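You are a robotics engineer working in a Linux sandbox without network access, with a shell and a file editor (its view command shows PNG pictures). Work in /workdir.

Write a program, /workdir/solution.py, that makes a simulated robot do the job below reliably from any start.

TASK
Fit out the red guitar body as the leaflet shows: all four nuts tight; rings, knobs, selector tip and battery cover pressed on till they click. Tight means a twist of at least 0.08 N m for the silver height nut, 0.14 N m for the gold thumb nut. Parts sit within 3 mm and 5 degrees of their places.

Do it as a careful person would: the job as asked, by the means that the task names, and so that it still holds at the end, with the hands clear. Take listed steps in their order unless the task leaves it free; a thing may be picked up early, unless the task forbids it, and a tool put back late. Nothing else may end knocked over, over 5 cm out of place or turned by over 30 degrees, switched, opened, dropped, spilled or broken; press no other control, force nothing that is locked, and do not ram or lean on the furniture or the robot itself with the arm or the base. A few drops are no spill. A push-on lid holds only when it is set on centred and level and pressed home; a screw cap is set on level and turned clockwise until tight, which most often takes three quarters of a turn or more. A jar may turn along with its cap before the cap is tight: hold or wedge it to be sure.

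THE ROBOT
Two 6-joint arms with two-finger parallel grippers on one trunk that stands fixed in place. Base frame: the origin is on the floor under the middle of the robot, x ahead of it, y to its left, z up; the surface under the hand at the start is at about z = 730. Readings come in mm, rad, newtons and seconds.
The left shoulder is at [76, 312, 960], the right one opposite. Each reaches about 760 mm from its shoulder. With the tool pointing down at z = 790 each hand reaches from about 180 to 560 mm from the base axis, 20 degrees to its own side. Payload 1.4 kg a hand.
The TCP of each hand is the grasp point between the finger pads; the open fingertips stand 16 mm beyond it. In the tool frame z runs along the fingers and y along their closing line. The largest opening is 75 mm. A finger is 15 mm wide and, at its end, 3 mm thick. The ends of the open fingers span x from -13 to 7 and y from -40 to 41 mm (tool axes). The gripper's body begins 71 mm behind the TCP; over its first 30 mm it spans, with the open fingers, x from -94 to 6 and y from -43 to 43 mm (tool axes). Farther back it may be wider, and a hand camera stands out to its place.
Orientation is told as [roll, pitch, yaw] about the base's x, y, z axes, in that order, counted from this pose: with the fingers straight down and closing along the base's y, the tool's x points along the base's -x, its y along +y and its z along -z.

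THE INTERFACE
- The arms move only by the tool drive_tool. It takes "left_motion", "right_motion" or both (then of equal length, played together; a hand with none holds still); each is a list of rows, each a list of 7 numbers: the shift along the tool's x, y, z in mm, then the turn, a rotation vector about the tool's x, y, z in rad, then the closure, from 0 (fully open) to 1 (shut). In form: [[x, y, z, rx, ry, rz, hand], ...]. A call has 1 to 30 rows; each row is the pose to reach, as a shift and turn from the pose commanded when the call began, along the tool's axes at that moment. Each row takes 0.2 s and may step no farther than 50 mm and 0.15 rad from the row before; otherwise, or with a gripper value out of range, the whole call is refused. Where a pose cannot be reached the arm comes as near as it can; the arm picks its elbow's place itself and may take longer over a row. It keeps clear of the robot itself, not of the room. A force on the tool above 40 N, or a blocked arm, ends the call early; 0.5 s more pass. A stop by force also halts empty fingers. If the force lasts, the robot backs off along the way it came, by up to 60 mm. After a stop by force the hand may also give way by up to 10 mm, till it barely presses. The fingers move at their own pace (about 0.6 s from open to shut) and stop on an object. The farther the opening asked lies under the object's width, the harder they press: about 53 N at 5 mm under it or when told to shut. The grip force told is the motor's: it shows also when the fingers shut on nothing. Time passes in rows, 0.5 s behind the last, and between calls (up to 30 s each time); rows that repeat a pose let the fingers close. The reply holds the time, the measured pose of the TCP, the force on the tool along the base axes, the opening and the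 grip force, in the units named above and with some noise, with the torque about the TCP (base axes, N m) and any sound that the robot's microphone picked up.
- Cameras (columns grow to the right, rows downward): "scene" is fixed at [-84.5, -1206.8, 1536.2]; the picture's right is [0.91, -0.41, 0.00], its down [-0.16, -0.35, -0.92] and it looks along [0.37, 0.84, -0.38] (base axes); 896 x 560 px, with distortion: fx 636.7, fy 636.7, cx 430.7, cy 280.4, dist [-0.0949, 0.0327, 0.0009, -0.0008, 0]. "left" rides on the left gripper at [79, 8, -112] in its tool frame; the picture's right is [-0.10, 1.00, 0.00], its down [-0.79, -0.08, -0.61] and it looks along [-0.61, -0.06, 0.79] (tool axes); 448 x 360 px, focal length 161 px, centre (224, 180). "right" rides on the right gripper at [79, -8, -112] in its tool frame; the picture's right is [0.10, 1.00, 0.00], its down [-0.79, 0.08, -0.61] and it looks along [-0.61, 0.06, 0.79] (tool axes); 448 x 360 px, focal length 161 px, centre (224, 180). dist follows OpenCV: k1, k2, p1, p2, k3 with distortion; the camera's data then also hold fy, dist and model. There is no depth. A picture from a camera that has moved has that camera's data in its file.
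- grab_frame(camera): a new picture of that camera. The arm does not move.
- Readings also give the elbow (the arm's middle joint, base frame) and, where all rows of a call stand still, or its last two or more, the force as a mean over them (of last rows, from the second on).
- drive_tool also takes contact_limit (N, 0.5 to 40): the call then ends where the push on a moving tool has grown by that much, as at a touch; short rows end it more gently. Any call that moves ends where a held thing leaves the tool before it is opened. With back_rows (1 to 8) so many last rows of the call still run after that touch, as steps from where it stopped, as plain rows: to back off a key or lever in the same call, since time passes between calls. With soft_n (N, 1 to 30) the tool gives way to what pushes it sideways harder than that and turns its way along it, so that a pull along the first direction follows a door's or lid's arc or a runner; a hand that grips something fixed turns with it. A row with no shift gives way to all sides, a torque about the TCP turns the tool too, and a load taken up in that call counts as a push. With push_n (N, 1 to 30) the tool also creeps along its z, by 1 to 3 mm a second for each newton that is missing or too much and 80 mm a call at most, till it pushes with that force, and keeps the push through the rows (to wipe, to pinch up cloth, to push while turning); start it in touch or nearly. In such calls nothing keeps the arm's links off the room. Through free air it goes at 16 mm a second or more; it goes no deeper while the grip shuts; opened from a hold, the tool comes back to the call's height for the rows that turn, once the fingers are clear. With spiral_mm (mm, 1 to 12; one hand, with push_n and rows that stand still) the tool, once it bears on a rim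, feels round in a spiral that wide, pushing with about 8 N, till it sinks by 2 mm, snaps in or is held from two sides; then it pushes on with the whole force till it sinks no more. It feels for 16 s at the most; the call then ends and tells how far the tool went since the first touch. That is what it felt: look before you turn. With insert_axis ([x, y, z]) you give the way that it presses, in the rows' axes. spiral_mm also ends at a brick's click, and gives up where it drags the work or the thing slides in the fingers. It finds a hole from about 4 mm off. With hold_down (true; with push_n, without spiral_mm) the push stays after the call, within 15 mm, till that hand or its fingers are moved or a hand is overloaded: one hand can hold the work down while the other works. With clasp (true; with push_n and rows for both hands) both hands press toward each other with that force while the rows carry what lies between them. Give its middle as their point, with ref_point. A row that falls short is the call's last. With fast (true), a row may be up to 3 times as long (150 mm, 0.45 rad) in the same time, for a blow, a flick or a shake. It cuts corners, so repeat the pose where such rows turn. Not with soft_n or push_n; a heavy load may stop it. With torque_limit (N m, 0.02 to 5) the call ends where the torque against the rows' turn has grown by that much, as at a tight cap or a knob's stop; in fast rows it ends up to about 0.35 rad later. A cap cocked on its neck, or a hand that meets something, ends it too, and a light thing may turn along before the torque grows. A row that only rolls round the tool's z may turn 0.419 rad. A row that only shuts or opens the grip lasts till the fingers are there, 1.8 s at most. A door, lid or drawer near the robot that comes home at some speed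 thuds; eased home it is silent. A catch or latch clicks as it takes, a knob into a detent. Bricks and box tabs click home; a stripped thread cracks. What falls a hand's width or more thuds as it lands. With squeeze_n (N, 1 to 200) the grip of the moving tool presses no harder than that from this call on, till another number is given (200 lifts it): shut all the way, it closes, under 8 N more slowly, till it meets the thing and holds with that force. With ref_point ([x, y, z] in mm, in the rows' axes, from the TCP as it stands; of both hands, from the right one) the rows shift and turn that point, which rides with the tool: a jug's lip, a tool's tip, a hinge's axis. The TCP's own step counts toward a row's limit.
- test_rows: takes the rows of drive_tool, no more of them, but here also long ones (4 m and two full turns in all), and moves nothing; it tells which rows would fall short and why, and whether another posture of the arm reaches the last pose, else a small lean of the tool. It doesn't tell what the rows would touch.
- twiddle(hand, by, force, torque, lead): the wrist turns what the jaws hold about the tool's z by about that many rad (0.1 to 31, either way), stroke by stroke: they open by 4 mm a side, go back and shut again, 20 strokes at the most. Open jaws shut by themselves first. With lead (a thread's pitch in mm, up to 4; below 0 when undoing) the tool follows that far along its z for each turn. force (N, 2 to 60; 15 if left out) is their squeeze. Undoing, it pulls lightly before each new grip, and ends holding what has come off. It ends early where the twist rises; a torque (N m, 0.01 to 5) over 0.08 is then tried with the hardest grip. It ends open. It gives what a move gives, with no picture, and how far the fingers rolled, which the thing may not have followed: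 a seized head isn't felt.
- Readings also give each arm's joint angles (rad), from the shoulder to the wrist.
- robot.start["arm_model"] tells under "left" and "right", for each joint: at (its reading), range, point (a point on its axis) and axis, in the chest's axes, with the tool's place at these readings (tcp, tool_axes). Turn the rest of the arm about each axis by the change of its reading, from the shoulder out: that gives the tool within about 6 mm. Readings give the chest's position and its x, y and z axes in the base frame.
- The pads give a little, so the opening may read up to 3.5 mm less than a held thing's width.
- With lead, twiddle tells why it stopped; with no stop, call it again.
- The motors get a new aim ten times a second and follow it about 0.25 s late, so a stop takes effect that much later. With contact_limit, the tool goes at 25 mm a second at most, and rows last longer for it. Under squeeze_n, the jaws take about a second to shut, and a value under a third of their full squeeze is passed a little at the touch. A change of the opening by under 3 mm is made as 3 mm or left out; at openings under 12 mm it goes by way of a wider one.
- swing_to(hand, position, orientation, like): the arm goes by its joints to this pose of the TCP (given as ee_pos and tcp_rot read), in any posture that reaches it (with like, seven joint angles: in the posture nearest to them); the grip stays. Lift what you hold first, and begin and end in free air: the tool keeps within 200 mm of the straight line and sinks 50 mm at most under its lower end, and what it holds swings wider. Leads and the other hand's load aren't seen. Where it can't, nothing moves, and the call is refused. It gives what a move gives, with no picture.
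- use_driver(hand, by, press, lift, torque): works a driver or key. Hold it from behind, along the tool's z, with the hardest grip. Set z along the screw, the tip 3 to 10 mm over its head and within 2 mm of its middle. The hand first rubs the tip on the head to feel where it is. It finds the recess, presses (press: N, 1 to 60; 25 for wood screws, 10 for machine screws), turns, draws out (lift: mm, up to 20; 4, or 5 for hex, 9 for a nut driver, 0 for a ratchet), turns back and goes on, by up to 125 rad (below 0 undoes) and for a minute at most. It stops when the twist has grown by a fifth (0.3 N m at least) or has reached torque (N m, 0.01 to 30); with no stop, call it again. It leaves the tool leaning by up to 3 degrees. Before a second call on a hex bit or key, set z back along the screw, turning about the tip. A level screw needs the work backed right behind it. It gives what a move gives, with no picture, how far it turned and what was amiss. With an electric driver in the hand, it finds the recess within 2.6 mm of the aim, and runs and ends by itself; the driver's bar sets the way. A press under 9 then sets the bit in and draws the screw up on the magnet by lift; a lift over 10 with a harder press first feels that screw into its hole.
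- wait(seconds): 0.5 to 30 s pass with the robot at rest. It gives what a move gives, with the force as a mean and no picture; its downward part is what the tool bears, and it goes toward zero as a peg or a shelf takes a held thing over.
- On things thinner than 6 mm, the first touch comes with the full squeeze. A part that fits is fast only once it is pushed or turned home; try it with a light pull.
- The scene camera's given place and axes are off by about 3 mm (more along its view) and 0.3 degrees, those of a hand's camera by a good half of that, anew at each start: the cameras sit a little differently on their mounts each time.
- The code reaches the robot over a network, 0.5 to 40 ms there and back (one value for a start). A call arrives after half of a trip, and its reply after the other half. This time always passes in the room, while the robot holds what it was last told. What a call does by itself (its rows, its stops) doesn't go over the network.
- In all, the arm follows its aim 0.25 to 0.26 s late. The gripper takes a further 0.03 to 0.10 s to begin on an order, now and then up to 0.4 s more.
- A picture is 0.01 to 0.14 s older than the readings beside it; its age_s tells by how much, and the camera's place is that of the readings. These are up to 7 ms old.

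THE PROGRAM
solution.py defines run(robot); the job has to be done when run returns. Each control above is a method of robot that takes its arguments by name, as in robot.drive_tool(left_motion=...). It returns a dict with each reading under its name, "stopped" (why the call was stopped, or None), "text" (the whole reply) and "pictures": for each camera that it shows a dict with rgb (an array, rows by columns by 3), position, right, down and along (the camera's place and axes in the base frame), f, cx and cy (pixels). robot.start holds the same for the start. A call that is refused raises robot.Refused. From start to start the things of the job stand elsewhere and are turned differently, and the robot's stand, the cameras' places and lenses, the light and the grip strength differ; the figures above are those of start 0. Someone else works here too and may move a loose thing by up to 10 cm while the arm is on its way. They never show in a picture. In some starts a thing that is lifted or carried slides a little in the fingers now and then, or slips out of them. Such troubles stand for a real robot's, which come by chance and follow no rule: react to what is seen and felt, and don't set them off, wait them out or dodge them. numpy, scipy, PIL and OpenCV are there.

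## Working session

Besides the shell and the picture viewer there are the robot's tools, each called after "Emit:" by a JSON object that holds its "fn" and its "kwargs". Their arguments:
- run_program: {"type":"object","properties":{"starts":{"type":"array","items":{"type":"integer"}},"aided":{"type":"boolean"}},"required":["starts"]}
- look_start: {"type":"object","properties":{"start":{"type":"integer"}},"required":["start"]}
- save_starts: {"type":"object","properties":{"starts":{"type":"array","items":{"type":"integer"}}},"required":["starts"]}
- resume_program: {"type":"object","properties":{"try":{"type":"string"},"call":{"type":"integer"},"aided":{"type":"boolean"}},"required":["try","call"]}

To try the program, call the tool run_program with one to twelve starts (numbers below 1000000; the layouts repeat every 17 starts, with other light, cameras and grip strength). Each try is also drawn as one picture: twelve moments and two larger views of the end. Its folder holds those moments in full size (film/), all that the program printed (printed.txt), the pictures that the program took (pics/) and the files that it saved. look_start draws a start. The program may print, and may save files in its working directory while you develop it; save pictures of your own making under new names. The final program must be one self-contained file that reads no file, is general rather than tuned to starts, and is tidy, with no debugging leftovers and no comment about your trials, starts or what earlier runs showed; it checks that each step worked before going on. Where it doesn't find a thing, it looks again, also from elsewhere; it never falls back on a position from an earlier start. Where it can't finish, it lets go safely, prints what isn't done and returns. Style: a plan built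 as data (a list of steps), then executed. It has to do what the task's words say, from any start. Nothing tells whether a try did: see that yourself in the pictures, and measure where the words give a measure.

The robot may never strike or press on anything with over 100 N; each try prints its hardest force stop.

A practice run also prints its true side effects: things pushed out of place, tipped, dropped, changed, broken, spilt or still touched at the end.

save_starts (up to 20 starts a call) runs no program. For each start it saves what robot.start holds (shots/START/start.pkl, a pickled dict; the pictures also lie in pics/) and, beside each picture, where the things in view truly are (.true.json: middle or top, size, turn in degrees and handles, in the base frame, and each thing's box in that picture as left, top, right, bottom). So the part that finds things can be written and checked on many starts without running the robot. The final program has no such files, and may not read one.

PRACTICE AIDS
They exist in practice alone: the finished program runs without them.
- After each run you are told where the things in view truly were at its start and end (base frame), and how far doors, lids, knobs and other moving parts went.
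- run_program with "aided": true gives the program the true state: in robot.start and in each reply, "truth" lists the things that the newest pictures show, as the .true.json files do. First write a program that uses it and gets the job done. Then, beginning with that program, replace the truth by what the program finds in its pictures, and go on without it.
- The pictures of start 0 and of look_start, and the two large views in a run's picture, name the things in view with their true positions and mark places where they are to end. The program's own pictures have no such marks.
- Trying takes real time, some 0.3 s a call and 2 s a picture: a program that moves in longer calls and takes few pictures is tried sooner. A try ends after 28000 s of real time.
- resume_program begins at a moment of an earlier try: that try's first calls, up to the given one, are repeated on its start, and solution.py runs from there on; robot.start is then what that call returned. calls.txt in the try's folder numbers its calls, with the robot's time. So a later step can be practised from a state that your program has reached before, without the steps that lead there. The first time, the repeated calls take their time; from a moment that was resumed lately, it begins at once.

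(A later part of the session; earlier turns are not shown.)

```bash
cd /workdir; cp dev/95_weights.py data/w7.py; ./b.sh; (./r.sh tmp/e6.py lean > tmp/e6_lean7.txt 2>&1 &) ; (./r.sh tmp/e6.py flat > tmp/e6_flat7.txt 2>&1 &); cat tmp/pv.py | head -30; sed -n 1,400p dev/70_act.py
```

```text
"pv.py RUN 'step-regex' x y z radius [n] : crops of the pictures of a step round a spot -> tmp/a.png"
from rl import *
import re
def views(run,pat,upto=None):
    d=readlog('/workdir/runs/'+run); G=geos(d); snaps=d['geos']; pose={}; width={}; on=False; out=[]
    for at,e in enumerate(d['log']):
        if e.get('tag')=='say' and not e['text'].startswith(' '): on=bool(re.match(pat,e['text']))
        for side in G:
            if 'reply' in e and side+'_width' in e['reply']: width[side]=e['reply'][side+'_width']; pose[side]=read_pose(e['reply'],side)
        if on and e['call']=='grab_frame':
            side=e['args']['camera']; g=G[side]; g.__dict__.update(next((s for s in snaps if s[0]>at),snaps[-1])[1][side])
            q=g.chain.inverse(pose[side]); T=g.tool(q)
            v=View(picture(e),T@g.mount,[(sh,T@l) for sh,l in hand_pieces(width[side])]); v.tool=T; v.n=e['n']; v.e=e; v.g=g; v.q=q; v.side=side; out.append(v)
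    return out
if __name__=='__main__':
    p=np.array(sys.argv[3:6],float); r=float(sys.argv[6]); n=int(sys.argv[7]) if len(sys.argv)>7 else 12; ims=[]
    for v in views(sys.argv[1],sys.argv[2]):
        if np.linalg.norm(v.eye-p)<260 and v.shows(p[None],5)[0] and len(ims)<n:
            im=cv2.resize(v.rgb[...,::-1],None,fx=4,fy=4,interpolation=cv2.INTER_CUBIC); c=cut(im,v,p,r*v.f/v.project(p)[1],4,240); cv2.putText(c,str(v.n),(2,12),0,.45,(0,255,255),1); ims.append(c)
    montage(ims,6,'tmp/a.png')


# ---------------------------------------------------------------- handling the parts

HOVER = 42.0  # how far over a grasp the hand takes its last look
NUT_TURNS = 6  # from the first thread to the stop
FREE_TWIST = 0.17  # about the most (N m) that the joints' friction adds to the twist that is read
OFFSETS = np.stack(np.meshgrid(*[np.arange(-8, 8.1, 0.25)] * 2), -1)  # by which a load may miss its hole
SIDE_VIEWS = ((-30, 0, 230, 0.3, 0.9, 0), (-60, 0, 210, 0.1, 1.5, 0.3), (0, -30, 210, 0.6, 0.4, -0.3),
              (-40, 0, 200, 0, -0.5, 0.3), (-30, 0, 220, 0.4, -1.4, -0.1), (-60, -20, 190, 0.7, -0.3, 0.1))
SURVEY = ((0, -190), (220, -140), (430, -140), (430, 90), (240, 90), (60, 140))  # mirrored for the left hand
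BEHIND = np.array([(-90, 150, -40), (30, 120, -33), (130, 135, -33)], float)  # where the body may hide a part


class Bench:
    """The two hands, what is known of the parts, and the skills to handle them."""

    def __init__(self, robot):
        self.hands = [Hand(robot, side) for side in ("left", "right")]
        self.parts, self.busy, self.chart, self.bare = [], None, None, Ground([])
        self.body_marks = {name: (shape, np.eye(4)) for name, shape in {**POCKETS, "posts": POSTS}.items()}
        self.trying, self.failed = None, []  # tool poses
        self.doubts = []  # the kinds and places that a close look did not bear out
        self.set_down = []  # the poses in which plain parts were left on the board

    @property
    def clicks(self):
        return sum(hand.clicks for hand in self.hands)

    def ground(self, part):
        """Everything but this part, what else it may have been taken for, and mere glimpses on the body."""
        def counts(other):
            near = np.linalg.norm(other.place - part.place) < 0.6 * (other.kind.girth + part.kind.girth)
            only = other.kind is part.kind and part.kind.count == 1
            same = only or near and (other.kind is RING) == (part.kind is RING)
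            return other.fitted or not (same or other.seen_at > 0 and other.place[2] > 0)

        return Ground([other for other in self.parts if other is not part and counts(other)], self.failed)

    def loosen(self, board, body):
        for hand in self.hands:
            hand.geometry.loosen(board, body)

    def use(self, hand):
        """Get the other hand out of the way."""
        if self.busy not in (None, hand):
            self.busy.travel(PARKED, 0)
        self.busy = hand

    # Looking

    def screens(self):
        return FIXTURES + [(part.kind.shape, part.pose) for part in self.parts if part.fitted]

    def marks(self, body=np.eye(4)):
        return [(shape, body @ T) for shape, T in self.body_marks.values()]

    def look(self, hand):
        """A picture that puts the hand into the frame of the board."""
        view, geometry, screens = hand.look(), hand.geometry, self.screens()
        body = learn_from(hand, view, self.marks(), screens, on_body=True)
        learn_from(hand, view, BOARD_MARKS, screens)
        marks = BOARD_MARKS + ([] if body is None else self.marks(geometry.marks(True)))
        result = fit([view], marks, np.eye(4), geometry.doubt(hand.q, hand.lag), (3, 2), screens=screens)
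        if result.score > 0.5 and result.amount > 20:
            hand.align(view, result.pose)
        return view

    def look_at_body(self, hand):
        """A picture that puts the hand into the frame of the body, which may just have been pushed."""
        self.loosen(0, 0.7)
        view, geometry, screens = hand.look(), hand.geometry, self.screens()
        body, expected = learn_from(hand, view, self.marks(), screens, on_body=True), geometry.marks(True)
        cov = geometry.doubt(hand.q, hand.lag, on_body=True) + BODY_PLAY
        body = expected if body is None else fit([view], self.marks(), body, cov, (3, 2), expected, screens).pose
        hand.align(view, body)
        return view

    def watch(self, hand, keep=None):
        """Look, and bring the list of the loose parts, but for one to keep, in line with what is seen."""
        view = self.look(hand)
        self.chart.add(view, self.screens())
        earlier, self.parts = self.parts, [part for part in self.parts if part.fitted or part is keep]
        for kind in KINDS:
            taken = [part.place for part in self.parts if part.kind is kind]
            spare = min(2, sum(other is kind for other, _ in self.doubts))
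            for spot in self.chart.spots(kind, taken, kind.count - len(taken) + spare):
                same = [part for part in earlier if part.kind is kind and part not in self.parts
                        and np.linalg.norm((part.place - spot)[:2]) < 14 + 0.3 * kind.radius]
                part = same[0] if same else Part(kind, resting(kind, np.eye(3), spot))
                self.parts.append(part)
                self.follow(part, view, spot)
        return view

    def follow(self, part, view, spot):
        """Find the pose of a part that was charted at a spot anew, if it is seen from much nearer or has moved."""
        kind, distance = part.kind, np.linalg.norm(view.eye - spot)
        nearer, astray = distance < 0.75 * part.seen_at, np.linalg.norm((part.place - spot)[:2]) > 6 + 0.1 * kind.radius
        if distance < 330 and view.shows(spot[None] + 7 * Z, 12)[0]:
            likeness = Likeness(kind, [view], spot)
            if nearer or astray and likeness.of(part.pose) < 0.2:
                pose = locate(kind, [view], self.bare, spot, False)
                if nearer or likeness.of(pose) > 0.4:
                    say(f"    {kind.name} has moved from {part.place} to {pose[:3, 3]}") if not nearer else None
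                    part.pose, part.seen_at = self.right_way(kind, pose), distance

    def face(self, hand, target, distance, *angles, close=False):
        """Turn a hand's camera on a spot; False if the arm can't. A close look may come low and see round the body."""
        target = np.array(target, float)
        goal = hand.reachable_gaze(target, distance, *angles, floor=target[2] + 45 if close else SAFE_Z)
        if goal is not None:
            self.use(hand)
            hand.opening = FULL_OPENING
            hand.travel(hand.peek(goal, target + 3 * Z) if close else goal, 4)
        return goal is not None

    def watch_spot(self, hand, *how, **options):
        return self.watch(hand) if self.face(hand, *how, **options) else None

    def survey(self, hand, side_views, turn=0.0):
        """Look at the body and over the hand's half of the bench; a view that the arm does not get to is left out."""
        views = [((x, y, 0), *how) for x, y, *how in side_views]
        views += [((-hand.chain.mirror * x, y, BOARD_Z - BODY_Z), 240, 0.1, turn) for x, y in SURVEY]
        for view in views:
            with contextlib.suppress(Trouble):
                self.watch_spot(hand, *view)

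    def start_up(self):
        """Let each arm learn where it truly is over the body, and find the parts."""
        for hand in sorted(self.hands, key=lambda hand: hand.q[0]):
            hand.travel(PARKED, 0)
        for hand in self.hands:
            self.use(hand)
            hand.relax()
            hand.geometry.fit_mount([hand.robot.start["pictures"][hand.side]], FULL_OPENING)
            find_body(hand, BOARD_MARKS + self.marks())
            hand.ground, self.chart = self.bare, self.chart or Chart(self.bare, hand.geometry.body)
            self.survey(hand, SIDE_VIEWS)

    def nearest_hand(self, place):
        return min(self.hands, key=lambda hand: np.linalg.norm(place - hand.shoulder) - 60 * (hand is self.busy))

    def find(self, kind, near=None):
        """A loose part of this kind; if none is known, the bench is searched again from other sides."""
        def doubts(part):
            return sum(other is kind and np.linalg.norm(place - part.place) < 30 for other, place in self.doubts)

        def rank(part):
            return doubts(part) + (0 if near is None else min(np.linalg.norm(part.place - near) / 60, 1.5))

        for turn in (0.9, -0.9, 0.0, None):
            loose = [part for part in self.parts if part.kind is kind and not part.fitted and doubts(part) < 4]
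            if loose:
                return min(loose, key=rank)
            if turn is not None:
                say(f"  searching for the {kind.name}")
                self.chart.weight *= 0.1
                self.doubts = []
                for hand in sorted(self.hands, key=lambda hand: hand is not self.busy):
                    self.survey(hand, [(-40, 0, 220, 0.1, turn)], turn)
                for spot in BEHIND:
                    self.watch_spot(self.nearest_hand(spot), spot, 200, 0.0, turn, close=True)
        raise Trouble(f"no {kind.name} was found")

    def right_way(self, kind, pose):
        """A plain part is taken to lie as it was set down; else to be upright, or to have toppled off a step."""
        place, axis = pose[:3, 3], pose[:3, 2]
        top = axis[2] + 0.02 * (self.bare.height((place - 25 * axis)[:2]) - self.bare.height((place + 25 * axis)[:2]))
        top += sum(4 * T[:3, 2] @ axis for T in self.set_down if np.linalg.norm(T[:3, 3] - place) < 45)
        return pose @ OVER if kind.plain and top < 0 else pose

    def examine(self, part, views, ground):
        """A loose part's pose in these views, how well the best one shows it, and if one doubts or gainsays it."""
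        kind = part.kind
        pose = self.right_way(kind, locate(kind, views, ground, part.place))
        likeness = np.array([Likeness(kind, [view], pose[:3, 3]).of(pose) for view in views])
        edges = np.array([fit([view], kind.shape, pose, spread(0.5, 0.01), (2,)).score for view in views])
        coloured = kind.gilt[0] <= max(gilding(kind, view, pose) for view in views) <= kind.gilt[1]
        best = (likeness + 2 * np.maximum(edges - 0.6, 0)).max() * coloured
        doubted = (likeness < max(0.15, 0.3 * likeness.max())) & (edges < 0.5)
        note(tag="examine", kind=kind.name, spot=part.place.copy(), pose=pose, shown=best > 0.15 and not doubted.any(), views=[(view.n, view.pose, view.tool) for view in views], parts=[(other.kind.name, other.pose) for other in self.parts if other.fitted])
        say(f"  seen {likeness.round(2).tolist()} {edges.round(2).tolist()} {pose[:3, 3]} T{np.degrees(angle(pose[:3, 2], Z)):.0f} {against_truth(self.busy, Part(kind, pose))}")
        return pose, best, doubted.any(), (doubted & ((likeness < -0.3) | (edges < 0.3))).any()

    def confirm(self, part, views, ground):
        """Bring a loose part's pose up to date; False if it is not there. Views from before it moved are dropped."""
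        pose, best, doubted, gainsaid = self.examine(part, views[-3:], ground)
        if len(views) > 1 and (doubted or best < 0.15):
            last = self.examine(part, views[-1:], ground)
            if last[1] > 0.3:
                pose, best, doubted, gainsaid = last
                del views[:-1]
        shown = best > 0.15 and not gainsaid
        part.pose, part.seen_at = (pose, 0) if shown else (part.pose, 200)
        return shown

    # Taking and setting down

    def sight(self, step, goal, near, move_cost):
        """Look at a loose part from aside and from over it; gives the part and the move that takes it."""
        kind, hand, blocked = step.kind, None, 0
        for turn in (0.8, -0.8, 0.0) * 3:
            part = self.find(kind, near)
            if hand is None or np.linalg.norm(part.place - near) > 60:
                hand = self.nearest_hand(part.place)
            near, move = part.place, None
            views = [self.watch_spot(hand, near, 175, 0.0, turn, close=True)]
            if views[0] is None:
                self.chart.forget(kind, near, kind.radius + 20)
                self.parts.remove(part)
            for _ in range(4):
                ground, planned = self.ground(part), part.pose
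                if part not in self.parts:
                    break
                if not self.confirm(part, views, ground):
                    self.doubts.append((kind, near))
                    break
                pose = kind.nearest(part.pose, planned)
                if move and apart(pose, planned, 25) < 2.5:
                    move.tool = pose @ inv(planned) @ move.tool
                    return part, move
                earlier, move = move, plan_move(self.hands, ground, part, step, goal, hand, move_cost)
                if move is None:
                    blocked += 1
                    if blocked % 2 == 0:
                        near = self.slide(part)
                    break
                if move.hand is not hand:
                    hand = move.hand
                    break
                if earlier and apart(earlier.tool, move.tool) < 20:
                    return part, move
                hand.opening, self.trying = ground.opening(hand.geometry, move.tool, move.width), move.tool
                hand.travel(raised(move.tool, HOVER), 3)
                views.append(self.watch(hand, part))
        raise Trouble(f"no way was found to take the {kind.name}")

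    def touch(self, hand, tool, look):
        """Set shut fingers on a thing."""
        self.use(hand)
        hand.opening, self.trying = 0.0, tool
        hand.travel(raised(tool, HOVER), 3)
        look(hand)
        hand.settle(raised(tool, 12), 1.5)
        hand.glide(tool)

    def slide(self, part):
        """Draw a part that can't be taken where it lies over the bench; gives where it should be then."""
        plan = plan_slide(self.hands, self.ground(part), part)
        if plan is None:
            raise Trouble(f"there is no room to take the {part.kind.name}")
        shift, hand, tool = plan
        say(f"  slide by {shift} {hand.side} tilt {np.degrees(angle(tool[:3, 2], -Z)):.0f}")
        self.touch(hand, tool, self.look)
        for share in np.linspace(0, 1, int(np.linalg.norm(shift) / 40) + 2):
            hand.glide(frame(share * shift) @ tool, 4 * (0.5 * unit(share * shift) - Z), shake=())
            say(f"    miss {twist_to(frame(share * shift) @ tool, hand.pose)[:3]} {reading(hand)}")
        hand.rise(HOVER)
        self.chart.forget(part.kind, part.place, part.kind.radius + 25)
        part.pose, part.seen_at = frame(shift) @ part.pose, np.inf
        self.chart.expect(part)
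        self.watch_spot(hand, part.place, 230)
        return part.place

    def pick(self, part, move):
        hand, self.trying = move.hand, move.tool
        hand.opening = self.ground(part).opening(hand.geometry, move.tool, move.width)
        miss = hand.come_down(move.tool, 20, 1.5)
        say(f"  {hand.side} tilt {np.degrees(angle(move.tool[:3, 2], -Z)):.0f} final {move.final} opening {hand.opening:.0f} miss {miss[:3]}")
        if np.linalg.norm(miss) > 4:
            raise Trouble(f"the fingers did not get round the {part.kind.name}")
        hand.grip(0, squeeze_n=200)
        say(f"  width {hand.width} of {move.width}")
        if not -3.6 < hand.width - move.width < 2.5 or hand.width < 1:
            raise Trouble(f"the {part.kind.name} did not lie between the fingers as planned")
        hand.load, hand.hold = part, inv(move.tool) @ part.pose
        hand.hold[::2, 3] = (inv(hand.pose) @ part.pose)[::2, 3]
        hand.grasp = hand.hold
        self.set_down = [T for T in self.set_down if np.linalg.norm(T[:3, 3] - part.place) > 45]
        self.chart.forget(part.kind, part.place, part.kind.radius + 25)
        hand.rise(35)
        self.trying = None
        self.refit_load(hand, self.look(hand))

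    def holds(self, hand):
        """Whether a hand has a load; one that has slipped out is struck off the list of the parts."""
        if hand.load and hand.width < 1:
            say("  lost the load")
            self.parts = [part for part in self.parts if part is not hand.load]
            hand.load = self.trying = None
        return hand.load is not None

    def refit_load(self, hand, view):
        """Bring the hold up to date with a picture; gives how far the load has moved in the fingers."""
        part, start, R = hand.load, view.tool @ hand.hold, view.tool[:3, :3]
        if not self.holds(hand):
            raise Trouble(f"the {part.kind.name} slipped out of the fingers")
        sight = unit(start[:3, 3] - view.eye)
        cov = in_axes(R, spread([1.2, 0.5, 1.2], [0.01, 0.02, 0.015]))
        cov[:3, :3] -= 0.9 * np.outer(cov[:3, :3] @ sight, cov[:3, :3] @ sight) / (sight @ cov[:3, :3] @ sight)
        result = fit([view], part.kind.shape, start, cov, (4, 3, 2), view.tool @ hand.grasp)
        likeness, steps = Likeness(part.kind, [view], start[:3, 3]), RANDOM.normal(size=(300, 2))
        slid = evolve(likeness, Rotation.from_rotvec(steps[:, :1] * 0.15 * R[:, 1]).as_matrix() @ start[:3, :3],
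                      start[:3, 3] + steps[:, 1:] * 4 * Z, [1.5 * Z], [0.06 * R[:, 1]], (1.2, 1.2, 0.5, 0.5, 0.5))
        other = fit([view], part.kind.shape, slid, cov, (2, 2))
        gain = likeness.of(other.pose) - likeness.of(result.pose)
        if gain > 0.15 and other.score > result.score + 0.08 and other.found > 1.2 * result.found:
            result, hand.grasp = other, inv(view.tool) @ other.pose
        moved = apart(start, result.pose, part.kind.radius)
        note(tag="load", twist=twist_to(hand.hold, inv(view.tool) @ result.pose), score=result.score, pose=result.pose, view=view.pose, kind=part.kind.name)
        if result.score > 0.3:
            hand.hold = inv(view.tool) @ result.pose
        part.pose = view.tool @ hand.hold
        say(f"    load {result.score:.2f} found {result.found:.0f}/{other.found:.0f} value {likeness.of(result.pose):.2f} gain {gain:.2f} moved {moved:.1f} {against_truth(hand, part)}")
        return moved

    def put(self, hand, target, drop=4):
        """Set the load down on the bench, aslant if it has to be and will fall upright."""
        part = hand.load
        kind, ground = part.kind, self.ground(part)
        spot = np.r_[target[:2, 3], ground.height(target[:2, 3])]
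        slants = np.linspace(-1, 1, 17) * kind.topple * (target[2, 2] > 0.9)
        turns = [target @ alike @ frame(R=rot(slant * hand.hold[1, :3])) for slant in slants for alike in kind.alike]
        tools = np.array([resting(kind, T[:3, :3], spot) for T in turns]) @ inv(hand.hold)
        cost, lift = pose_costs(hand, ground, tools, hand.width, drop, spare=0.02)
        cost += 5 * np.abs(slants).repeat(len(kind.alike))
        if not np.isfinite(cost.min()):
            raise Trouble(f"the {kind.name} can't be set down in this hold")
        tool = raised(tools[cost.argmin()], lift[cost.argmin()])
        hand.travel(raised(tool, HOVER), 3)
        self.watch(hand, part)
        if self.ground(part).height(apply(tool @ hand.hold, kind.skin)[:, :2]).max() > spot[2] + 1:
            raise Trouble(f"the place to set the {kind.name} down was taken")
        self.trying = tool
        hand.settle(raised(tool, 14), 2.5)
        miss = hand.glide(tool)
        say(f"  put at {spot} tilt {np.degrees(angle(tool[:3, 2], -Z)):.0f} slant {np.degrees(slants[cost.argmin() // len(kind.alike)]):.0f} lift {lift[cost.argmin()]:.1f} miss {miss[:3]}")
        if miss[2] > 6:
            hand.rise(HOVER)
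            raise Trouble(f"something was in the way of setting the {kind.name} down")
        part.pose, part.seen_at, self.trying = resting(kind, target[:3, :3], spot), np.inf, None
        self.let_go(hand)
        self.set_down += [part.pose] * kind.plain
        self.chart.expect(part)
        hand.rise(HOVER)
        self.watch(hand)
        return spot

    def let_go(self, hand):
        part, hand.load = hand.load, None
        for opening in (hand.width + 5, self.ground(part).opening(hand.geometry, hand.pose, hand.width + 1)):
            hand.grip(opening)

    def fetch(self, step, goal):
        """Take a part in a hold in which it can be fitted, setting it down between holds if need be; gives the hand."""
        near = None
        for moves in range(7):
            part, move = self.sight(step, goal, near, MOVE_COST * (1 + moves))
            self.pick(part, move)
            if move.final:
                return move.hand
            near = self.put(move.hand, move.target)
        raise Trouble(f"no good hold of the {step.kind.name} was found")

    def recover(self):
        """After a trouble, rise clear, and set a part that is still held down on the bench."""
        hand = self.busy
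        hand.relax()
        self.loosen(1.5, 1.5)
        if not self.holds(hand) and hand.opening == 0:
            hand.grip(hand.width + 2 * LEAST_ROOM, squeeze_n=200)
        if self.trying is not None:
            self.failed.append(self.trying)
        place, self.trying = hand.pose[:3, 3], None
        with contextlib.suppress(Trouble):
            hand.rise(max(-hand.headroom(hand.pose), 5))
        if not self.holds(hand):
            self.watch_spot(hand, [*place[:2], BOARD_Z - BODY_Z], 230)
            return
        self.refit_load(hand, self.look(hand))
        kind = hand.load.kind
        targets = self.ground(hand.load).rests(kind, hand.geometry.body, kind.lies)
        targets = sorted(targets, key=lambda T: np.linalg.norm(T[:3, 3] - place) - 300 * T[2, 2])
        for drop, target in itertools.product((4, 15), targets):
            with contextlib.suppress(Trouble):
                if self.holds(hand):
                    self.put(hand, target, drop)

    # Fitting

    def refit_base(self, hand, view, part):
        cov = spread([1.0, 1.0, 0.3], [0.003, 0.003, 0.02]) + hand.geometry.doubt(hand.q, hand.lag, part.place)
        starts = [frame(shift * X) @ part.pose for shift in (0, -3, 3, -6, 6)]
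        result = max((fit([view], part.kind.shape, start, cov, (3, 2, 2), screens=self.screens()) for start in starts),
                     key=lambda result: result.found * np.exp(-0.5 * (apart(result.pose, part.pose) / 25) ** 2))
        note(tag="fit", score=result.score, pose=result.pose, view=view.pose, kind=part.kind.name)
        say(f"    base {result.score:.2f} {result.pose[:3, 3]}")
        return result.pose if result.score > 0.4 else part.pose

    def insert(self, hand, step, base):
```

```bash
cd /workdir; ./r.sh tmp/pv.py 036_start213 "control plate" 285 180 -33 110 12; sed -n 400,640p dev/70_act.py
```

```text
    def insert(self, hand, step, base):
        """Bring the load over its place and dab it on the rim, where the hole most likely is, till it sinks in."""
        part = hand.load
        tools = step.goal(base) @ part.kind.placings @ inv(hand.hold)
        cost, lift = pose_costs(hand, self.ground(part), tools, hand.width, step.drop + 1, 2 * GRAZE, spare=0.0)
        if not np.isfinite(cost.min()):
            raise Trouble(f"the {part.kind.name} can't be brought to its place in this hold")
        tool, lift = tools[cost.argmin()], lift[cost.argmin()]
        goal, self.trying = tool @ hand.hold, tool
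        say(f"  fitting at tilt {np.degrees(angle(tool[:3, 2], -Z)):.0f} lift {lift:.1f}")

        def aim():
            view = self.look_at_body(hand)
            moved = self.refit_load(hand, view)
            shift = self.refit_base(hand, view, base) @ inv(base.pose) if base else np.eye(4)
            return frame(apply(shift, goal[:3, 3]), levelled(shift, 0)[:3, :3] @ goal[:3, :3]) @ inv(hand.hold), moved

        top, enough, jams, clicks = step.entry, min(0.6 * step.entry, 5.0), 0, self.clicks
        shallow = top < 6  # such a part is known to be in only by its click, or against the rim's height as it was felt
        hand.travel(raised(tool, top + 24), 3)
        hand.settle(raised(aim()[0], top + 11), 2)
        belief = fresh = hole_chances(unit(goal[:3, 3] - apply(tool, hand.geometry.mount[:3, 3])))
        for attempt in range(22):
            tool, moved = aim()
            belief = fresh if moved > 2.5 else belief
            feeling = shallow and not step.clicks and attempt == 0
            likeliest = OFFSETS.reshape(-1, 2)[cv2.GaussianBlur(belief, (0, 0), 3).argmax()]
            offset = 4.5 * unit(tool[:2, 1]) if feeling else likeliest
            landed, now = self.dab(hand, tool, offset, top)
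            say(f"  dab {attempt} aim {offset} top {top:.1f} landed {landed} now {now}")
            entered = now[2] < top - enough and np.linalg.norm(now[:2]) < 9 and not feeling
            if entered and part.kind.plain:
                hand.wiggle()
                say(f"    then {hand.pose[2, 3] - tool[2, 3]:.1f}")
                if hand.pose[2, 3] - tool[2, 3] < min(top - step.entry - step.thread / 2, -1):
                    self.reject(hand, hand.hold)
            if step.clicks and self.clicks == clicks and (entered or shallow):
                hand.press(step.clicks)
            if self.clicks > clicks:
                return
            jams += entered and not (shallow and step.clicks)
            if entered and not step.clicks and (self.sink(hand, tool, lift) or jams > 1):
                return
            belief = belief * (1 - 0.6 * np.exp(-(((OFFSETS - landed[:2]) ** 2).sum(-1) / 1.2 ** 2) ** 2))
            top = now[2] if feeling else max(top, min(now[2], top + 2))
            hand.glide(raised(hand.pose, tool[2, 3] + top + 9 - hand.pose[2, 3]), shake=())
            if jams > 4:
                break
        raise Trouble(f"the {part.kind.name} did not go in")

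    def reject(self, hand, hold):
        """Give up a nut that has slid past its thread: it is held upside down."""
        hand.hold = hand.grasp = hold @ OVER
        hand.load.fitted, hand.load.turned, self.trying = False, 0.0, None
        raise Trouble(f"the {hand.load.kind.name} found no thread that way up")

    def dab(self, hand, tool, offset, top):
        """Come down on one spot and stir; gives where the tool landed and where it got to, from its goal."""
        hand.settle(hand.over(frame(tool[:3, 3] + [*offset, top], tool[:3, :3]), 8), 1.0)
        clicks = self.clicks
        hand.dip(hand.pose[2, 3] - tool[2, 3] - top + 5)
        landed = now = twist_to(tool, hand.pose)[:3]
        for _ in range(4):
            if now[2] < top - 6 or self.clicks > clicks:
                break
            hand.wiggle()
            before, now = now, twist_to(tool, hand.pose)[:3]
            if before[2] - now[2] < 0.7:
                break
        return landed, now

    def sink(self, hand, tool, lift):
        """Lower a load that has entered its hole, as far as the fingers can follow; False if it sticks."""
        goal = frame([*hand.pose[:2, 3], tool[2, 3] + lift], tool[:3, :3])
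        left = hand.glide(raised(goal, -1.5))[2] - 1.5 if hand.pose[2, 3] > goal[2, 3] + 2 else 0
        for force in (2, 4, 6, 8):
            say(f"  sink left {left:.1f} {reading(hand)}")
            if left < 1.5:
                break
            hand.wiggle(force, 4)
            left = hand.pose[2, 3] - goal[2, 3]
        return left < 4

    def place(self, step):
        """Fetch a part, put it in its place, press it on till it clicks and stays on, and let go; gives the part."""
        base = next((part for part in self.parts if part.fitted and part.kind is step.on), None)
        hand = self.fetch(step, step.goal(base))
        self.doubts = []
        part, clicks = hand.load, self.clicks
        try:
            self.insert(hand, step, base)
        except Trouble:
            if not step.clicks or self.clicks <= clicks:
                raise
        part.pose = step.goal(base) if step.kind.round else step.kind.nearest(step.goal(base), hand.pose @ hand.hold)
        part.seat, self.trying, tool = frame(step.seat), None, hand.pose
        for _ in range(3):
            part.fitted = True
            self.let_go(hand)
            hand.rise(HOVER)
            if not step.clicks or self.clicks > clicks:
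                return part
            say("  popped off")
            hand.come_down(tool, 20, 1.5)
            hand.load, part.fitted = part, False
            hand.grip(0)
            hand.press(step.clicks)
        raise Trouble(f"the {part.kind.name} kept popping off")

    def inspect(self, part, home):
        """Where a part sits that should be at home, from one view or, in doubt, more; None if it is not there."""
        hand, kind, views, screens = self.busy, part.kind, [], self.screens()
        tight, wide = spread([1, 1, 0.5], [0.005, 0.005, 0.02]), spread([1, 1, 4], [0.05, 0.05, 0.02])
        for turn in (None, 1.2, -1.2):
            if turn is None or self.face(hand, home[:3, 3], 150, 0.2, turn):
                views.append(self.look_at_body(hand))
                seated = fit(views, kind.shape, home, tight, (3, 2, 2), home, screens)
                others = [fit(views, kind.shape, raised(home, z), wide, (3, 2, 2), home, screens) for z in (3, 7, 12)]
                other = max(others, key=lambda result: result.found)
                best = other if other.score > seated.score + 0.1 and other.found > 1.15 * seated.found else seated
                note(tag="fit", score=best.score, pose=best.pose, view=views[-1].pose, kind=kind.name)
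                say(f"  inspect {seated.score:.2f}/{other.score:.2f} found {seated.found:.0f}/{other.found:.0f} like {Likeness(kind, views, home[:3, 3]).of(best.pose):.2f} off {twist_to(home, best.pose) * [1, 1, 1, 57, 57, 57]} {truth_only(hand, part)}")
                if best.score > 0.4 and sits(kind, best.pose, home):
                    break
        return best.pose if best.score > 0.4 or Likeness(kind, views, home[:3, 3]).of(best.pose) > 0 else None

    def poke(self, part, side):
        """Press on a part's top, toward this side, with shut fingers."""
        point = top_of(part, side)
        _, hand, tool = plan_touch(self.hands, self.ground(part), point)
        if hand is not None:
            say(f"  poke at {point} {hand.side} tilt {np.degrees(angle(tool[:3, 2], -Z)):.0f}")
            self.touch(hand, tool, self.look_at_body)
            hand.wiggle(5, 2)
            say(f"    felt {hand.pose[2, 3] - tool[2, 3]:.1f}")
            hand.rise(HOVER)
            hand.grip(40)

    def make_sure(self, part, step):
        """See that a part that has not clicked sits in its place; if not, help it down, or give it up as loose."""
        home = part.pose
        for side in (0 * X, X, -X, None):
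            pose = home if step.clicks or part.turned else self.inspect(part, home)
            if pose is not None and sits(part.kind, pose, home):
                if step.covers:
                    part.pose = levelled(pose, home[2, 3])
                    self.body_marks[step.covers] = (part.kind.shape, part.pose)
                return
            if pose is None or side is None:
                break
            uphill = unit(-pose[:3, 2] * [1, 1, 0] + 0.05 * side) * (pose[2, 2] < 0.997 or side.any())
            part.pose = pose
            try:
                self.poke(part, 0.6 * part.kind.radius * uphill)
            finally:
                part.pose = home
        self.parts.remove(part)
        raise Trouble(f"the {part.kind.name} did not come to sit in its place")

    def tighten(self, nut, step):
        """Screw a nut down, stroke by stroke, till it resists with more than its twist in two grips running."""
        plan = plan_stroke(self.hands, self.ground(nut), nut)
        if plan is None:
            raise Trouble(f"no way was found to turn the {nut.kind.name}")
        hand, tool, arc = plan
        centre, width, whole = nut.seat[:3, 3], nut.kind.pinches[0].width, 2 * np.pi * NUT_TURNS
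        self.use(hand)
        hand.opening, self.trying = width + 2 * NUT_ROOM, tool
        hand.travel(raised(tool, HOVER), 3)
        say(f"  strokes {hand.side} tilt {np.degrees(angle(tool[:3, 2], -Z)):.0f} turn {np.degrees(arc):.0f}")
        nut.turned, firm_grips = min(nut.turned, whole), 0
        for stroke in range(int(1.3 * whole / arc) + 4):
            if stroke % 3 == 0 or nut.turned > whole - 0.5:
                self.look_at_body(hand)
            high = step.thread * max(0, 1 - (nut.turned + arc / 2) / whole)
            start, nut.pose = raised(tool, high), raised(nut.seat, high)
            miss = hand.come_down(start, 13, 1.8)
            if np.linalg.norm(miss) > 5:
                raise Trouble(f"the fingers did not get round the {nut.kind.name}")
            hand.grip(0, squeeze_n=200)
            say(f"    miss {miss} w {hand.width} {truth_only(hand, nut)}")
            if abs(hand.width - width + 1.3) > 2.6:
                raise Trouble(f"the {nut.kind.name} was not between the fingers")
            made, firm = self.stroke(hand, nut, start, arc, step.twist, firm_grips)
            firm_grips = firm_grips + 1 if firm else 0
            hand.grip(width + 2 * NUT_ROOM)
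            end = about(centre, -made) @ raised(start, 18)
            hand.glide(end, shake=(), step=8)
            if firm_grips >= (2 if nut.turned > 0.97 * whole else 4):
                hand.rise(HOVER - 18)
                self.loosen(1.0, 2.0)
                nut.pose, self.trying = nut.seat, None
                pose = None if nut.turned > 0.97 * whole else self.inspect(nut, nut.seat)
                if pose is None or pose[2, 3] < centre[2] + 2.5:
                    return
                raise Trouble(f"the {nut.kind.name} stuck before it was down")
            hand.circle(end, centre, made)
        self.tug(hand, nut, tool)
        raise Trouble(f"the {nut.kind.name} did not come tight")

    def tug(self, hand, nut, tool):
        """Pull lightly on a nut that turns freely, and reject it if it comes up."""
        hand.come_down(tool, 13, 1.8)
        opening = hand.opening
        hand.grip(0)
        hold, low = inv(hand.pose) @ nut.seat, hand.pose[2, 3]
        hand.rise(12)
        say(f"  tug {hand.pose[2, 3] - low:.1f} w {hand.width}")
        if hand.pose[2, 3] > low + 7 and hand.width > nut.kind.girth:
            hand.load = nut
            self.reject(hand, hold)
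        hand.relax()
        hand.grip(opening)

    def stroke(self, hand, nut, start, arc, twist, wary):
        """Turn a gripped nut, in small steps near its stop; gives how far, and whether it resisted with the twist."""
        centre, width, made = nut.seat[:3, 3], hand.width, 0.0
        limit = np.percentile(nut.twists + 5 * [FREE_TWIST], 85) + twist + 0.06
        while made < arc - 0.1 and abs(hand.width - width) < 2:
            free = 2 * np.pi * NUT_TURNS - 1.0 - nut.turned
            slipping = abs(hand.width - width) > 0.6
            piece = min(0.2 if wary or slipping else np.clip(free, 0.2, 1.4), arc - made)
            felt = hand.circle(about(centre, -made) @ start, centre, -piece, 2.0)
            made, nut.turned = made + piece, nut.turned + piece
            say(f"    turned {nut.turned / 2 / np.pi:.2f} twist {felt:.2f} of {limit:.2f} w {hand.width} off {twist_to(about(centre, -made) @ start, hand.pose) * [1, 1, 1, 57, 57, 57]}")
            if felt > limit:
                return made, True
            if free > 1.4:
                nut.twists.append(felt)
        return made, False


def hole_chances(sight):
    """How likely each offset is to meet a hole; pictures are least sure along their line of sight."""
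    def bell(across, along):
        cov = across ** 2 * np.eye(2) + along ** 2 * np.outer(sight[:2], sight[:2])
        return np.exp(-0.5 * (OFFSETS @ np.linalg.inv(cov) * OFFSETS).sum(-1))

    return bell(1.1, 1.2) + 0.06 * bell(2.5, 2.5) + 0.25 * bell(0.9, 5.5)
```

View /workdir/tmp/a.png

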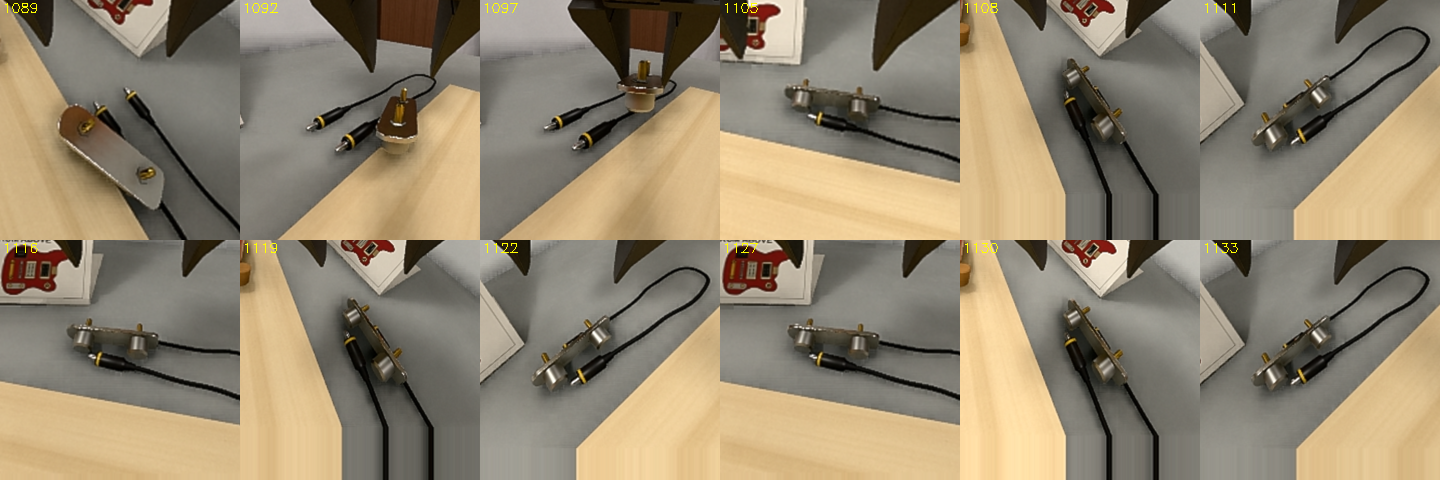

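```bash
cd /workdir; cat dev/45_hand.py; cat tmp/calls.py; for r in 031 032 034 035 036; do grep -c "lost the load" runs/${r}_*/say.txt | grep -v ":0"; done
```

```text
# ---------------------------------------------------------------- driving a hand

SAFE_Z = 56.0  # over the body's top face, nothing of the job stands this high
PARKED = np.array([-0.75, 0.05, 1.75, 1.35, 1.57, 0.0])
SHAKE = np.array([1, 1, -1, 1, 1, 1])  # the joints swing so that they move the tool little
MILD = np.repeat([1.15, -1.05, 0.92, -0.8], 2)  # a shake's rows, in shares of the joints' friction
THOROUGH = np.repeat([1.35, -1.24, 1.13, -1.02, 0.91, -0.8], 2)
MOST_STRAIN = np.array([0.21, 0.125])  # how far (rad) the shoulder and the wrist can be strained before they stall
HAND_CORNERS = np.array([[x, y, z] for x, z in ((7, 16), (-6, 16), (-94, -71), (100, -100)) for y in (-40, 40)], float)


class Trouble(Exception):
    """A step did not go as it should."""


class Hand:
    """One arm with its gripper and camera. Poses are the true ones, in the guitar body's frame."""

    def __init__(self, robot, side):
        self.robot, self.side = robot, side
        self.geometry = Geometry(robot.start, side)
        self.chain = self.geometry.chain
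        self.opening, self.load = FULL_OPENING, None
        self.hold = self.grasp = None  # the load's pose in the tool's frame: as last seen, and as it was taken
        self.clicks, self.ground = 0, None
        self.bias = np.eye(4)  # what the last picture added to the pose that the geometry gives
        self.take(robot.start)
        self.aim, self.trim, self.backlash = self.q, np.zeros(6), 0.0

    def take(self, reply):
        self.reply = reply
        self.q = self.chain.inverse(read_pose(reply, self.side))
        self.width = reply[self.side + "_width"]
        self.listen(reply)

    def listen(self, reply):
        heard = str(reply.get("heard"))
        self.clicks += ("snap" in heard or "click" in heard) - ("pop" in heard)
        note(tag="text", text=extra(reply.get("text", "")))

    @property
    def lag(self):
        """How far each joint trails its command; for the first, to which side its play is taken up."""
        return np.r_[self.backlash, (self.aim - self.q)[1:]]

    @property
    def lead(self):
        """What has to be added to the joints' commands so that they rest where they should."""
        return self.trim - DROOP * self.chain.gravity(self.q) / STIFFNESS

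    @property
    def pose(self):
        return self.bias @ self.geometry.tool(self.q, self.lag)

    @property
    def shoulder(self):
        return apply(inv(self.geometry.body), self.chain.shoulder)

    def joints(self, goal):
        """The joint angles for a pose; at the end of the arm's reach the tool leans a little to get there."""
        axis = unit(cross(goal[:3, 3] - self.shoulder, Z))
        for lean in np.arange(0, 0.3, 0.005):
            q = self.geometry.joints(inv(self.bias) @ nudge(goal, np.r_[0, 0, 0, lean * axis]))
            if q[2] > 0.49 and self.chain.room(q) > -0.1:
                return np.clip(q, self.chain.low + 0.035, self.chain.high - 0.035)
        raise Trouble("a pose was out of reach")

    def play(self, path, **options):
        """Run through these joint angles, one a row. False if the robot stopped on the way."""
        closure = 1 - self.opening / FULL_OPENING
        for i in range(0, len(path), 24):
            back = inv(self.chain.forward(self.aim))
            steps = [back @ self.chain.forward(q) for q in path[i:i + 24]]
            rows = [[*T[:3, 3].tolist(), *rotvec(T[:3, :3]).tolist(), closure] for T in steps]
            try:
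                self.take(self.robot.drive_tool(**{self.side + "_motion": rows}, **options))
            except self.robot.Refused as refusal:
                raise Trouble("a move was refused") from refusal
            self.aim = path[i + len(rows) - 1]
            self.backlash = np.interp(self.aim[0] - self.q[0], [-0.005, -0.003, 0.003, 0.005], [-0.006, 0, 0, 0.006])
            if self.reply["stopped"] or "out of reach" in self.reply["text"]:
                self.relax()
                return False
        return True

    def relax(self):
        """Command the pose that the hand is in, so that it presses on nothing."""
        self.aim, side = self.q, self.side
        with contextlib.suppress(self.robot.Refused):
            self.take(self.robot.swing_to(hand=side, position=self.reply[side + "_ee_pos"],
                                          orientation=self.reply[side + "_tcp_rot"],
                                          like=self.reply[side + "_joint angles"]))

    def grip(self, opening, **options):
        """Set the fingers. If something stops them as they open, they back off, lest they wedge in it."""
        before, self.opening = self.width, float(np.clip(opening, 0, FULL_OPENING))
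        self.play([self.aim], **options)
        if self.width < self.opening - 2:
            say(f"    fingers blocked at {self.width} of {self.opening:.1f}")
            self.opening = max(self.width - 5, (before + self.width) / 2)
            self.play([self.aim])

    def paced(self, path, step=40.0, turn=0.11):
        """Commands that lead along a path of joint angles in spite of the friction, with a gentle start and end."""
        path = np.array([self.q, *path])
        poses = [self.chain.forward(q) for q in path]
        moves = np.array([twist_to(a, b) for a, b in zip(poses, poses[1:])])
        cost = np.maximum(np.linalg.norm(moves[:, :3], axis=1) / step, np.linalg.norm(moves[:, 3:], axis=1) / turn)
        done = np.r_[0, np.cumsum(cost + 1e-6)]
        n = int(np.ceil(done[-1])) + 1
        share = np.cumsum(np.minimum(np.minimum(np.arange(n) + 0.5, n - 0.5 - np.arange(n)), 1))
        rows = np.array([np.interp(np.r_[0, share] / share[-1] * done[-1], done, column) for column in path.T]).T
        return [q + self.lead + self.chain.friction(q) * np.clip(move / 0.01, -1, 1)
                for q, move in zip(rows[1:], np.diff(rows, axis=0))]

    def line(self, start, goal, n=6):
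        twist = twist_to(start, goal)
        return [self.joints(nudge(start, twist * t)) for t in np.linspace(0, 1, n + 1)[1:]]

    def lowest(self, T):
        load = [] if self.load is None else [apply(self.hold, self.load.kind.corners)]
        return apply(T, np.vstack([HAND_CORNERS, *load]))[:, 2].min()

    def headroom(self, T, floor=SAFE_Z):
        """How far the hand at this pose stays over a floor and over the things that stand fixed on the bench."""
        above = self.ground.clearance(self.geometry, T[None], self.opening)[1, 0] if self.ground else np.inf
        return min(self.lowest(T) - floor, above)

    def travel(self, goal, rest=2):
        """Go through free air, high over the work; the goal is a pose or joint angles."""
        far = goal.ndim == 1 or np.linalg.norm(twist_to(self.pose, goal) * [1, 1, 0, 60, 60, 60]) > 30
        if far:
            self.bias = np.eye(4)
        end, path = goal if goal.ndim == 1 else self.joints(goal), []
        for q in np.linspace(self.q, end, 13 * far):
            T = self.geometry.tool(q)
            with contextlib.suppress(Trouble):
                path.append(q if self.headroom(T) > 0 else self.joints(raised(T, -self.headroom(T))))
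        if not self.play(self.in_rows(self.paced(path + [end]) + [end + self.lead] * rest)):
            raise Trouble("the arm was stopped on its way")
        if far and rest:
            self.relax()

    def rise(self, height):
        self.glide(raised(self.pose, height), shake=(), step=8)

    def glide(self, goal, force=None, shake=MILD, step=5.0):
        """Go straight to a pose, leading the joints by their friction, and shake them to rest; gives the miss."""
        start = self.pose
        way = twist_to(start, goal)
        n = int(max(np.linalg.norm(way[:3]) / step, np.linalg.norm(way[3:]) / 0.06)) + 1
        line = np.array([self.q, *self.line(start, goal, n)])
        friction = self.chain.friction(line[-1])
        path = list(line[1:] + friction * np.clip(np.diff(line, axis=0) * n / 0.002, -1, 1))
        path += [line[-1] + share * SHAKE * friction for share in (*shake, 0)] if len(shake) else path[-1:] * 2
        if not self.play(self.in_rows(np.array(path) + self.lead + (0 if force is None else self.strain(force)))):
            raise Trouble("the hand was stopped")
        return twist_to(goal, self.pose)

    def settle(self, goal, within=0.8):
        """Come to rest on a pose in free air, learning what the joints fall short by."""
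        for slack in (1, 1.15, 1.3, 1.5, 2):
            miss = self.glide(goal, shake=THOROUGH, step=10)
            limit = 0.5 * self.chain.friction(self.q)
            self.trim = np.clip(self.trim + 0.2 * (self.joints(goal) - self.q), -limit, limit)
            if np.linalg.norm(miss[:3] * [1, 1, 0.4]) < slack * within:
                break

    def come_down(self, goal, height, within):
        """Go down to a pose from over it, anew if the hand misses it; gives the miss."""
        for attempt in range(4):
            if attempt or np.linalg.norm(twist_to(goal, self.pose) * [1, 1, 0, 40, 40, 40]) > 2 * within:
                self.settle(raised(goal, height), within)
            miss = self.glide(goal)[:3]
            if np.linalg.norm(miss) > within + 0.5:
                miss = self.glide(goal, shake=1.15 * MILD)[:3]
            if np.linalg.norm(miss) < within + 1.5:
                break
        return miss

    def rates(self):
        """How the TCP moves with each joint."""
        return self.geometry.body[:3, :3].T @ self.chain.jacobian(self.q)[:3]

    def dip(self, depth):
        """Go down (or up) a little by the shoulder alone, which alone keeps its line in spite of the friction."""
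        turn, aim = -depth / self.rates()[2, 1], self.aim.copy()
        aim[1] = (self.q + self.lead + np.sign(turn) * self.chain.friction(self.q))[1]
        if not self.play([aim + share * turn * np.eye(6)[1] for share in np.linspace(0, 1, int(abs(depth) / 2.5) + 2)]):
            raise Trouble("the hand was stopped")

    def over(self, goal, height):
        """The pose from which a dip by this height ends on the goal."""
        way = self.rates()[:, 1]
        return frame(goal[:3, 3] + way * height / way[2], goal[:3, :3])

    def circle(self, start, centre, turn, force=0.0):
        """Turn the tool about the upright line through the centre; gives the twist that it is left with."""
        n = int(abs(turn) / 0.11) + 1
        line = np.array([self.joints(about(centre, t) @ start) for t in np.linspace(0, turn, n + 1)])
        friction = np.array([self.chain.friction(q) for q in line])
        path = line + friction * np.clip(np.gradient(line, axis=0) * n / abs(turn) / 0.04, -1, 1) + self.lead
        if force:
            path += [self.strain(-force * Z, apply(inv(start), centre), q) for q in line]
        if not self.play(self.in_rows([*path, path[-1]])):
            raise Trouble("the hand was stopped in a turn")
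        return self.reply[self.side + "_wrist_torque"][2]

    def wiggle(self, force=2.0, size=3.0, rows=12):
        """Push down with the shoulder and the elbow, and stir the wrist so that the load slides into a hole."""
        strain, friction = self.strain(-force * Z), self.chain.friction(self.q)
        aim = self.q + self.lead + strain + friction * np.sign(strain) * [0, 1, 0, 0, 0, 0]
        turns = np.arange(rows) * np.pi / 2.5
        stir = size * np.sin(np.linspace(0.5, np.pi, rows))[:, None] ** 0.5 * 0.8 * friction
        stir *= np.c_[np.zeros((rows, 3)), np.cos(turns), np.sin(turns), 0.7 * np.cos(1.6 * turns)]
        self.play(self.in_rows(aim + stir))

    def strain(self, force, point=None, q=None):
        """How far each joint's command has to lead so that a point of the tool pushes with this force."""
        q = self.q if q is None else q
        point = point if point is not None else np.zeros(3) if self.load is None else self.hold[:3, 3]
        jacobian = self.chain.jacobian(q, apply(self.chain.forward(q), point))[:3]
        return jacobian.T @ (self.geometry.body[:3, :3] @ force) / (1000 * STIFFNESS)

    def pushing(self, force, point):
        """The strain for a downward push, which leans toward the forearm as far as the weak wrist needs it."""
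        straight, aside = self.strain(-force * Z, point), np.array([self.strain(way, point) for way in (X, Y)])
        excess = straight[3:5] - np.clip(straight[3:5], -MOST_STRAIN[1], MOST_STRAIN[1])
        strain = straight - np.linalg.solve(aside[:, 3:5].T, excess) @ aside
        return strain * min(1, MOST_STRAIN[0] / np.abs(strain[:3]).max())

    def press(self, most, point=None):
        """Push down harder and harder, up to this force or till there is a click, and ease off."""
        rest, last, clicks = self.q + self.lead, self.pushing(2, point), self.clicks
        for force in np.arange(14, most + 1, 6):
            strain = self.pushing(force, point)
            if not self.play(self.in_rows([*(rest + np.linspace(last, strain, 5)[1:]), rest + strain, rest + strain])):
                say(f"    press {force} stopped {last_stop()}")
                return
            last = strain
            say(f"    press {force} {reading(self)} strain {strain * 100}")
            if self.clicks > clicks:
                break
        self.play(self.in_rows(rest + np.linspace(last, self.pushing(2, point), 6)[1:]))
        say(f"    eased {reading(self)}")

    def in_rows(self, path):
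        """The path, with steps that are too long for a row cut up."""
        rows, last = [], self.aim
        for q in path:
            move = twist_to(self.chain.forward(last), self.chain.forward(q))
            n = int(max(np.linalg.norm(move[:3]) / 42, np.linalg.norm(move[3:]) / 0.13)) + 1
            rows += list(np.linspace(last, q, n + 1)[1:])
            last = q
        return rows

    def look(self):
        reply = self.robot.grab_frame(camera=self.side)
        picture = reply["pictures"][self.side]
        self.listen(reply)
        self.bias = np.eye(4)
        T = self.pose
        pieces = hand_pieces(self.width) + ([(self.load.kind.shape, self.hold)] if self.load else [])
        view = View(picture, T @ self.geometry.mount, [(shape, T @ local) for shape, local in pieces])
        view.tool = T
        note(tag="view", view=view)
        return view

    def align(self, view, marks):
        """Put the hand and its picture into the frame of marks that were seen at this pose."""
        self.bias = inv(marks)
        view.move(self.bias)

    def gaze(self, target, distance, tilt, turn=0.0, lean=0.0):
        """The tool pose from which the camera sees the target clear of the fingers."""
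        out = target - self.shoulder
        R = rot(np.arctan2(out[1], out[0]) * Z) @ rot(lean * X) @ rot(-tilt * Y) @ rot(turn * Z) @ DOWN
        return frame(target - R @ (self.geometry.mount[:3, 3] + distance * unit(np.array([-0.17, 0, 1]))), R)

    def reachable_gaze(self, target, distance, tilt=0.0, turn=0.0, lean=0.0, floor=SAFE_Z):
        """The gaze nearest to the one asked that the arm can take, or None."""
        for more in (0, 0.15, -0.15, 0.3, -0.3, 0.45, 0.6, 0.75, 0.9):
            for farther in (0, 25, 50, 80):
                T = self.gaze(target, distance + farther, tilt + more, turn, lean)
                if self.chain.room(self.geometry.rough_joints(T)) > 0.08 and self.headroom(T, floor) > 0:
                    return T
        return None

    def sees(self, T, points):
        """Whether the camera at this tool pose sees these points past the body and the open fingers."""
        eye = apply(T, self.geometry.mount[:3, 3])
        screens = FIXTURES + [(shape, T @ local) for shape, local in hand_pieces(FULL_OPENING)]
        return not any(shape.blocks(apply(inv(pose), points), apply(inv(pose), eye)).any() for shape, pose in screens)

    def peek(self, gaze, target, n=150000):
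        """The gaze, or if the body hides the target from there, a pose that is turned in any way and sees round it."""
        if self.sees(gaze, target[None]):
            return gaze
        R, mount = Rotation.from_quat(RANDOM.normal(size=(n, 4))).as_matrix(), self.geometry.mount
        rays = np.c_[RANDOM.uniform(-0.8, 0.8, (n, 2)), np.ones(n)]
        sights = RANDOM.uniform(150, 300, (n, 1)) * unit(rays)
        T = np.tile(np.eye(4), (n, 1, 1))
        T[:, :3, :3], T[:, :3, 3] = R, target - (R @ apply(mount, sights)[..., None])[..., 0]
        usable = (R[:, 2, 2] < -0.2) & (T[:, 2, 3] > SAFE_Z) & (self.chain.room(self.geometry.rough_joints(T)) > 0.08)
        order = np.argsort(np.linalg.norm(sights, axis=1) * np.linalg.norm(rays, axis=1) ** 0.5)
        spots = target + np.array([0 * X, 25 * X, -25 * X])
        nearest = T[order[usable[order]][:2000]]
        return next((pose for pose in nearest if self.sees(pose, spots) and self.headroom(pose, 10) > 30), gaze)
"calls.py RUN a b [names]: calls with tool pose in the guitar frame"
from rl import *
d=readlog('/workdir/runs/'+sys.argv[1]); a,b=int(sys.argv[2]),int(sys.argv[3]); G=geos(d); n=0
for at,e in enumerate(d['log']):
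    if e['call']!='note': n=e['n']
    if not a<=n<=b: continue
    if e.get('tag')=='say' and not e['text'].startswith(('    load','    base')): print('      ',e['text'][:110])
    if e['call']=='note': continue
    r=e['reply']
    if e['call']=='grab_frame':
        print(n,'pic',*['%s %s y%d T%s'%(t['name'][-8:],[int(x) for x in t['centre']],t['yaw'],t.get('tilt')) for t in r.get('truth') or [] if any(k in t['name'] for k in sys.argv[4:])]); continue
    s=e['args'].get('hand') or ('left' if 'left_motion' in e['args'] else 'right'); g=G[s]; g.__dict__.update(next((x for x in d['geos'] if x[0]>at),d['geos'][-1])[1][s])
    T=g.tool(g.chain.inverse(read_pose(r,s)))
    print(n,e['call'][:5],s[0],len(e['args'].get(s+'_motion',[])),T[:3,3].round(1),'tilt %.0f'%np.degrees(angle(T[:3,2],-Z)),'F',r[s+'_ft_force'],'w',r[s+'_width'],r['stopped'] or '')
runs/031_start144/say.txt:1
runs/031_start149/say.txt:1
runs/031_start150/say.txt:2
runs/031_start151/say.txt:1
runs/032_start153/say.txt:1
runs/032_start165/say.txt:1
runs/034_start170/say.txt:1
runs/034_start173/say.txt:1
runs/034_start175/say.txt:2
runs/034_start185/say.txt:1
runs/034_start186/say.txt:1
runs/035_start196/say.txt:1
runs/035_start198/say.txt:1
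runs/035_start202/say.txt:1
runs/036_start205/say.txt:1
runs/036_start207/say.txt:2
runs/036_start213/say.txt:1
```

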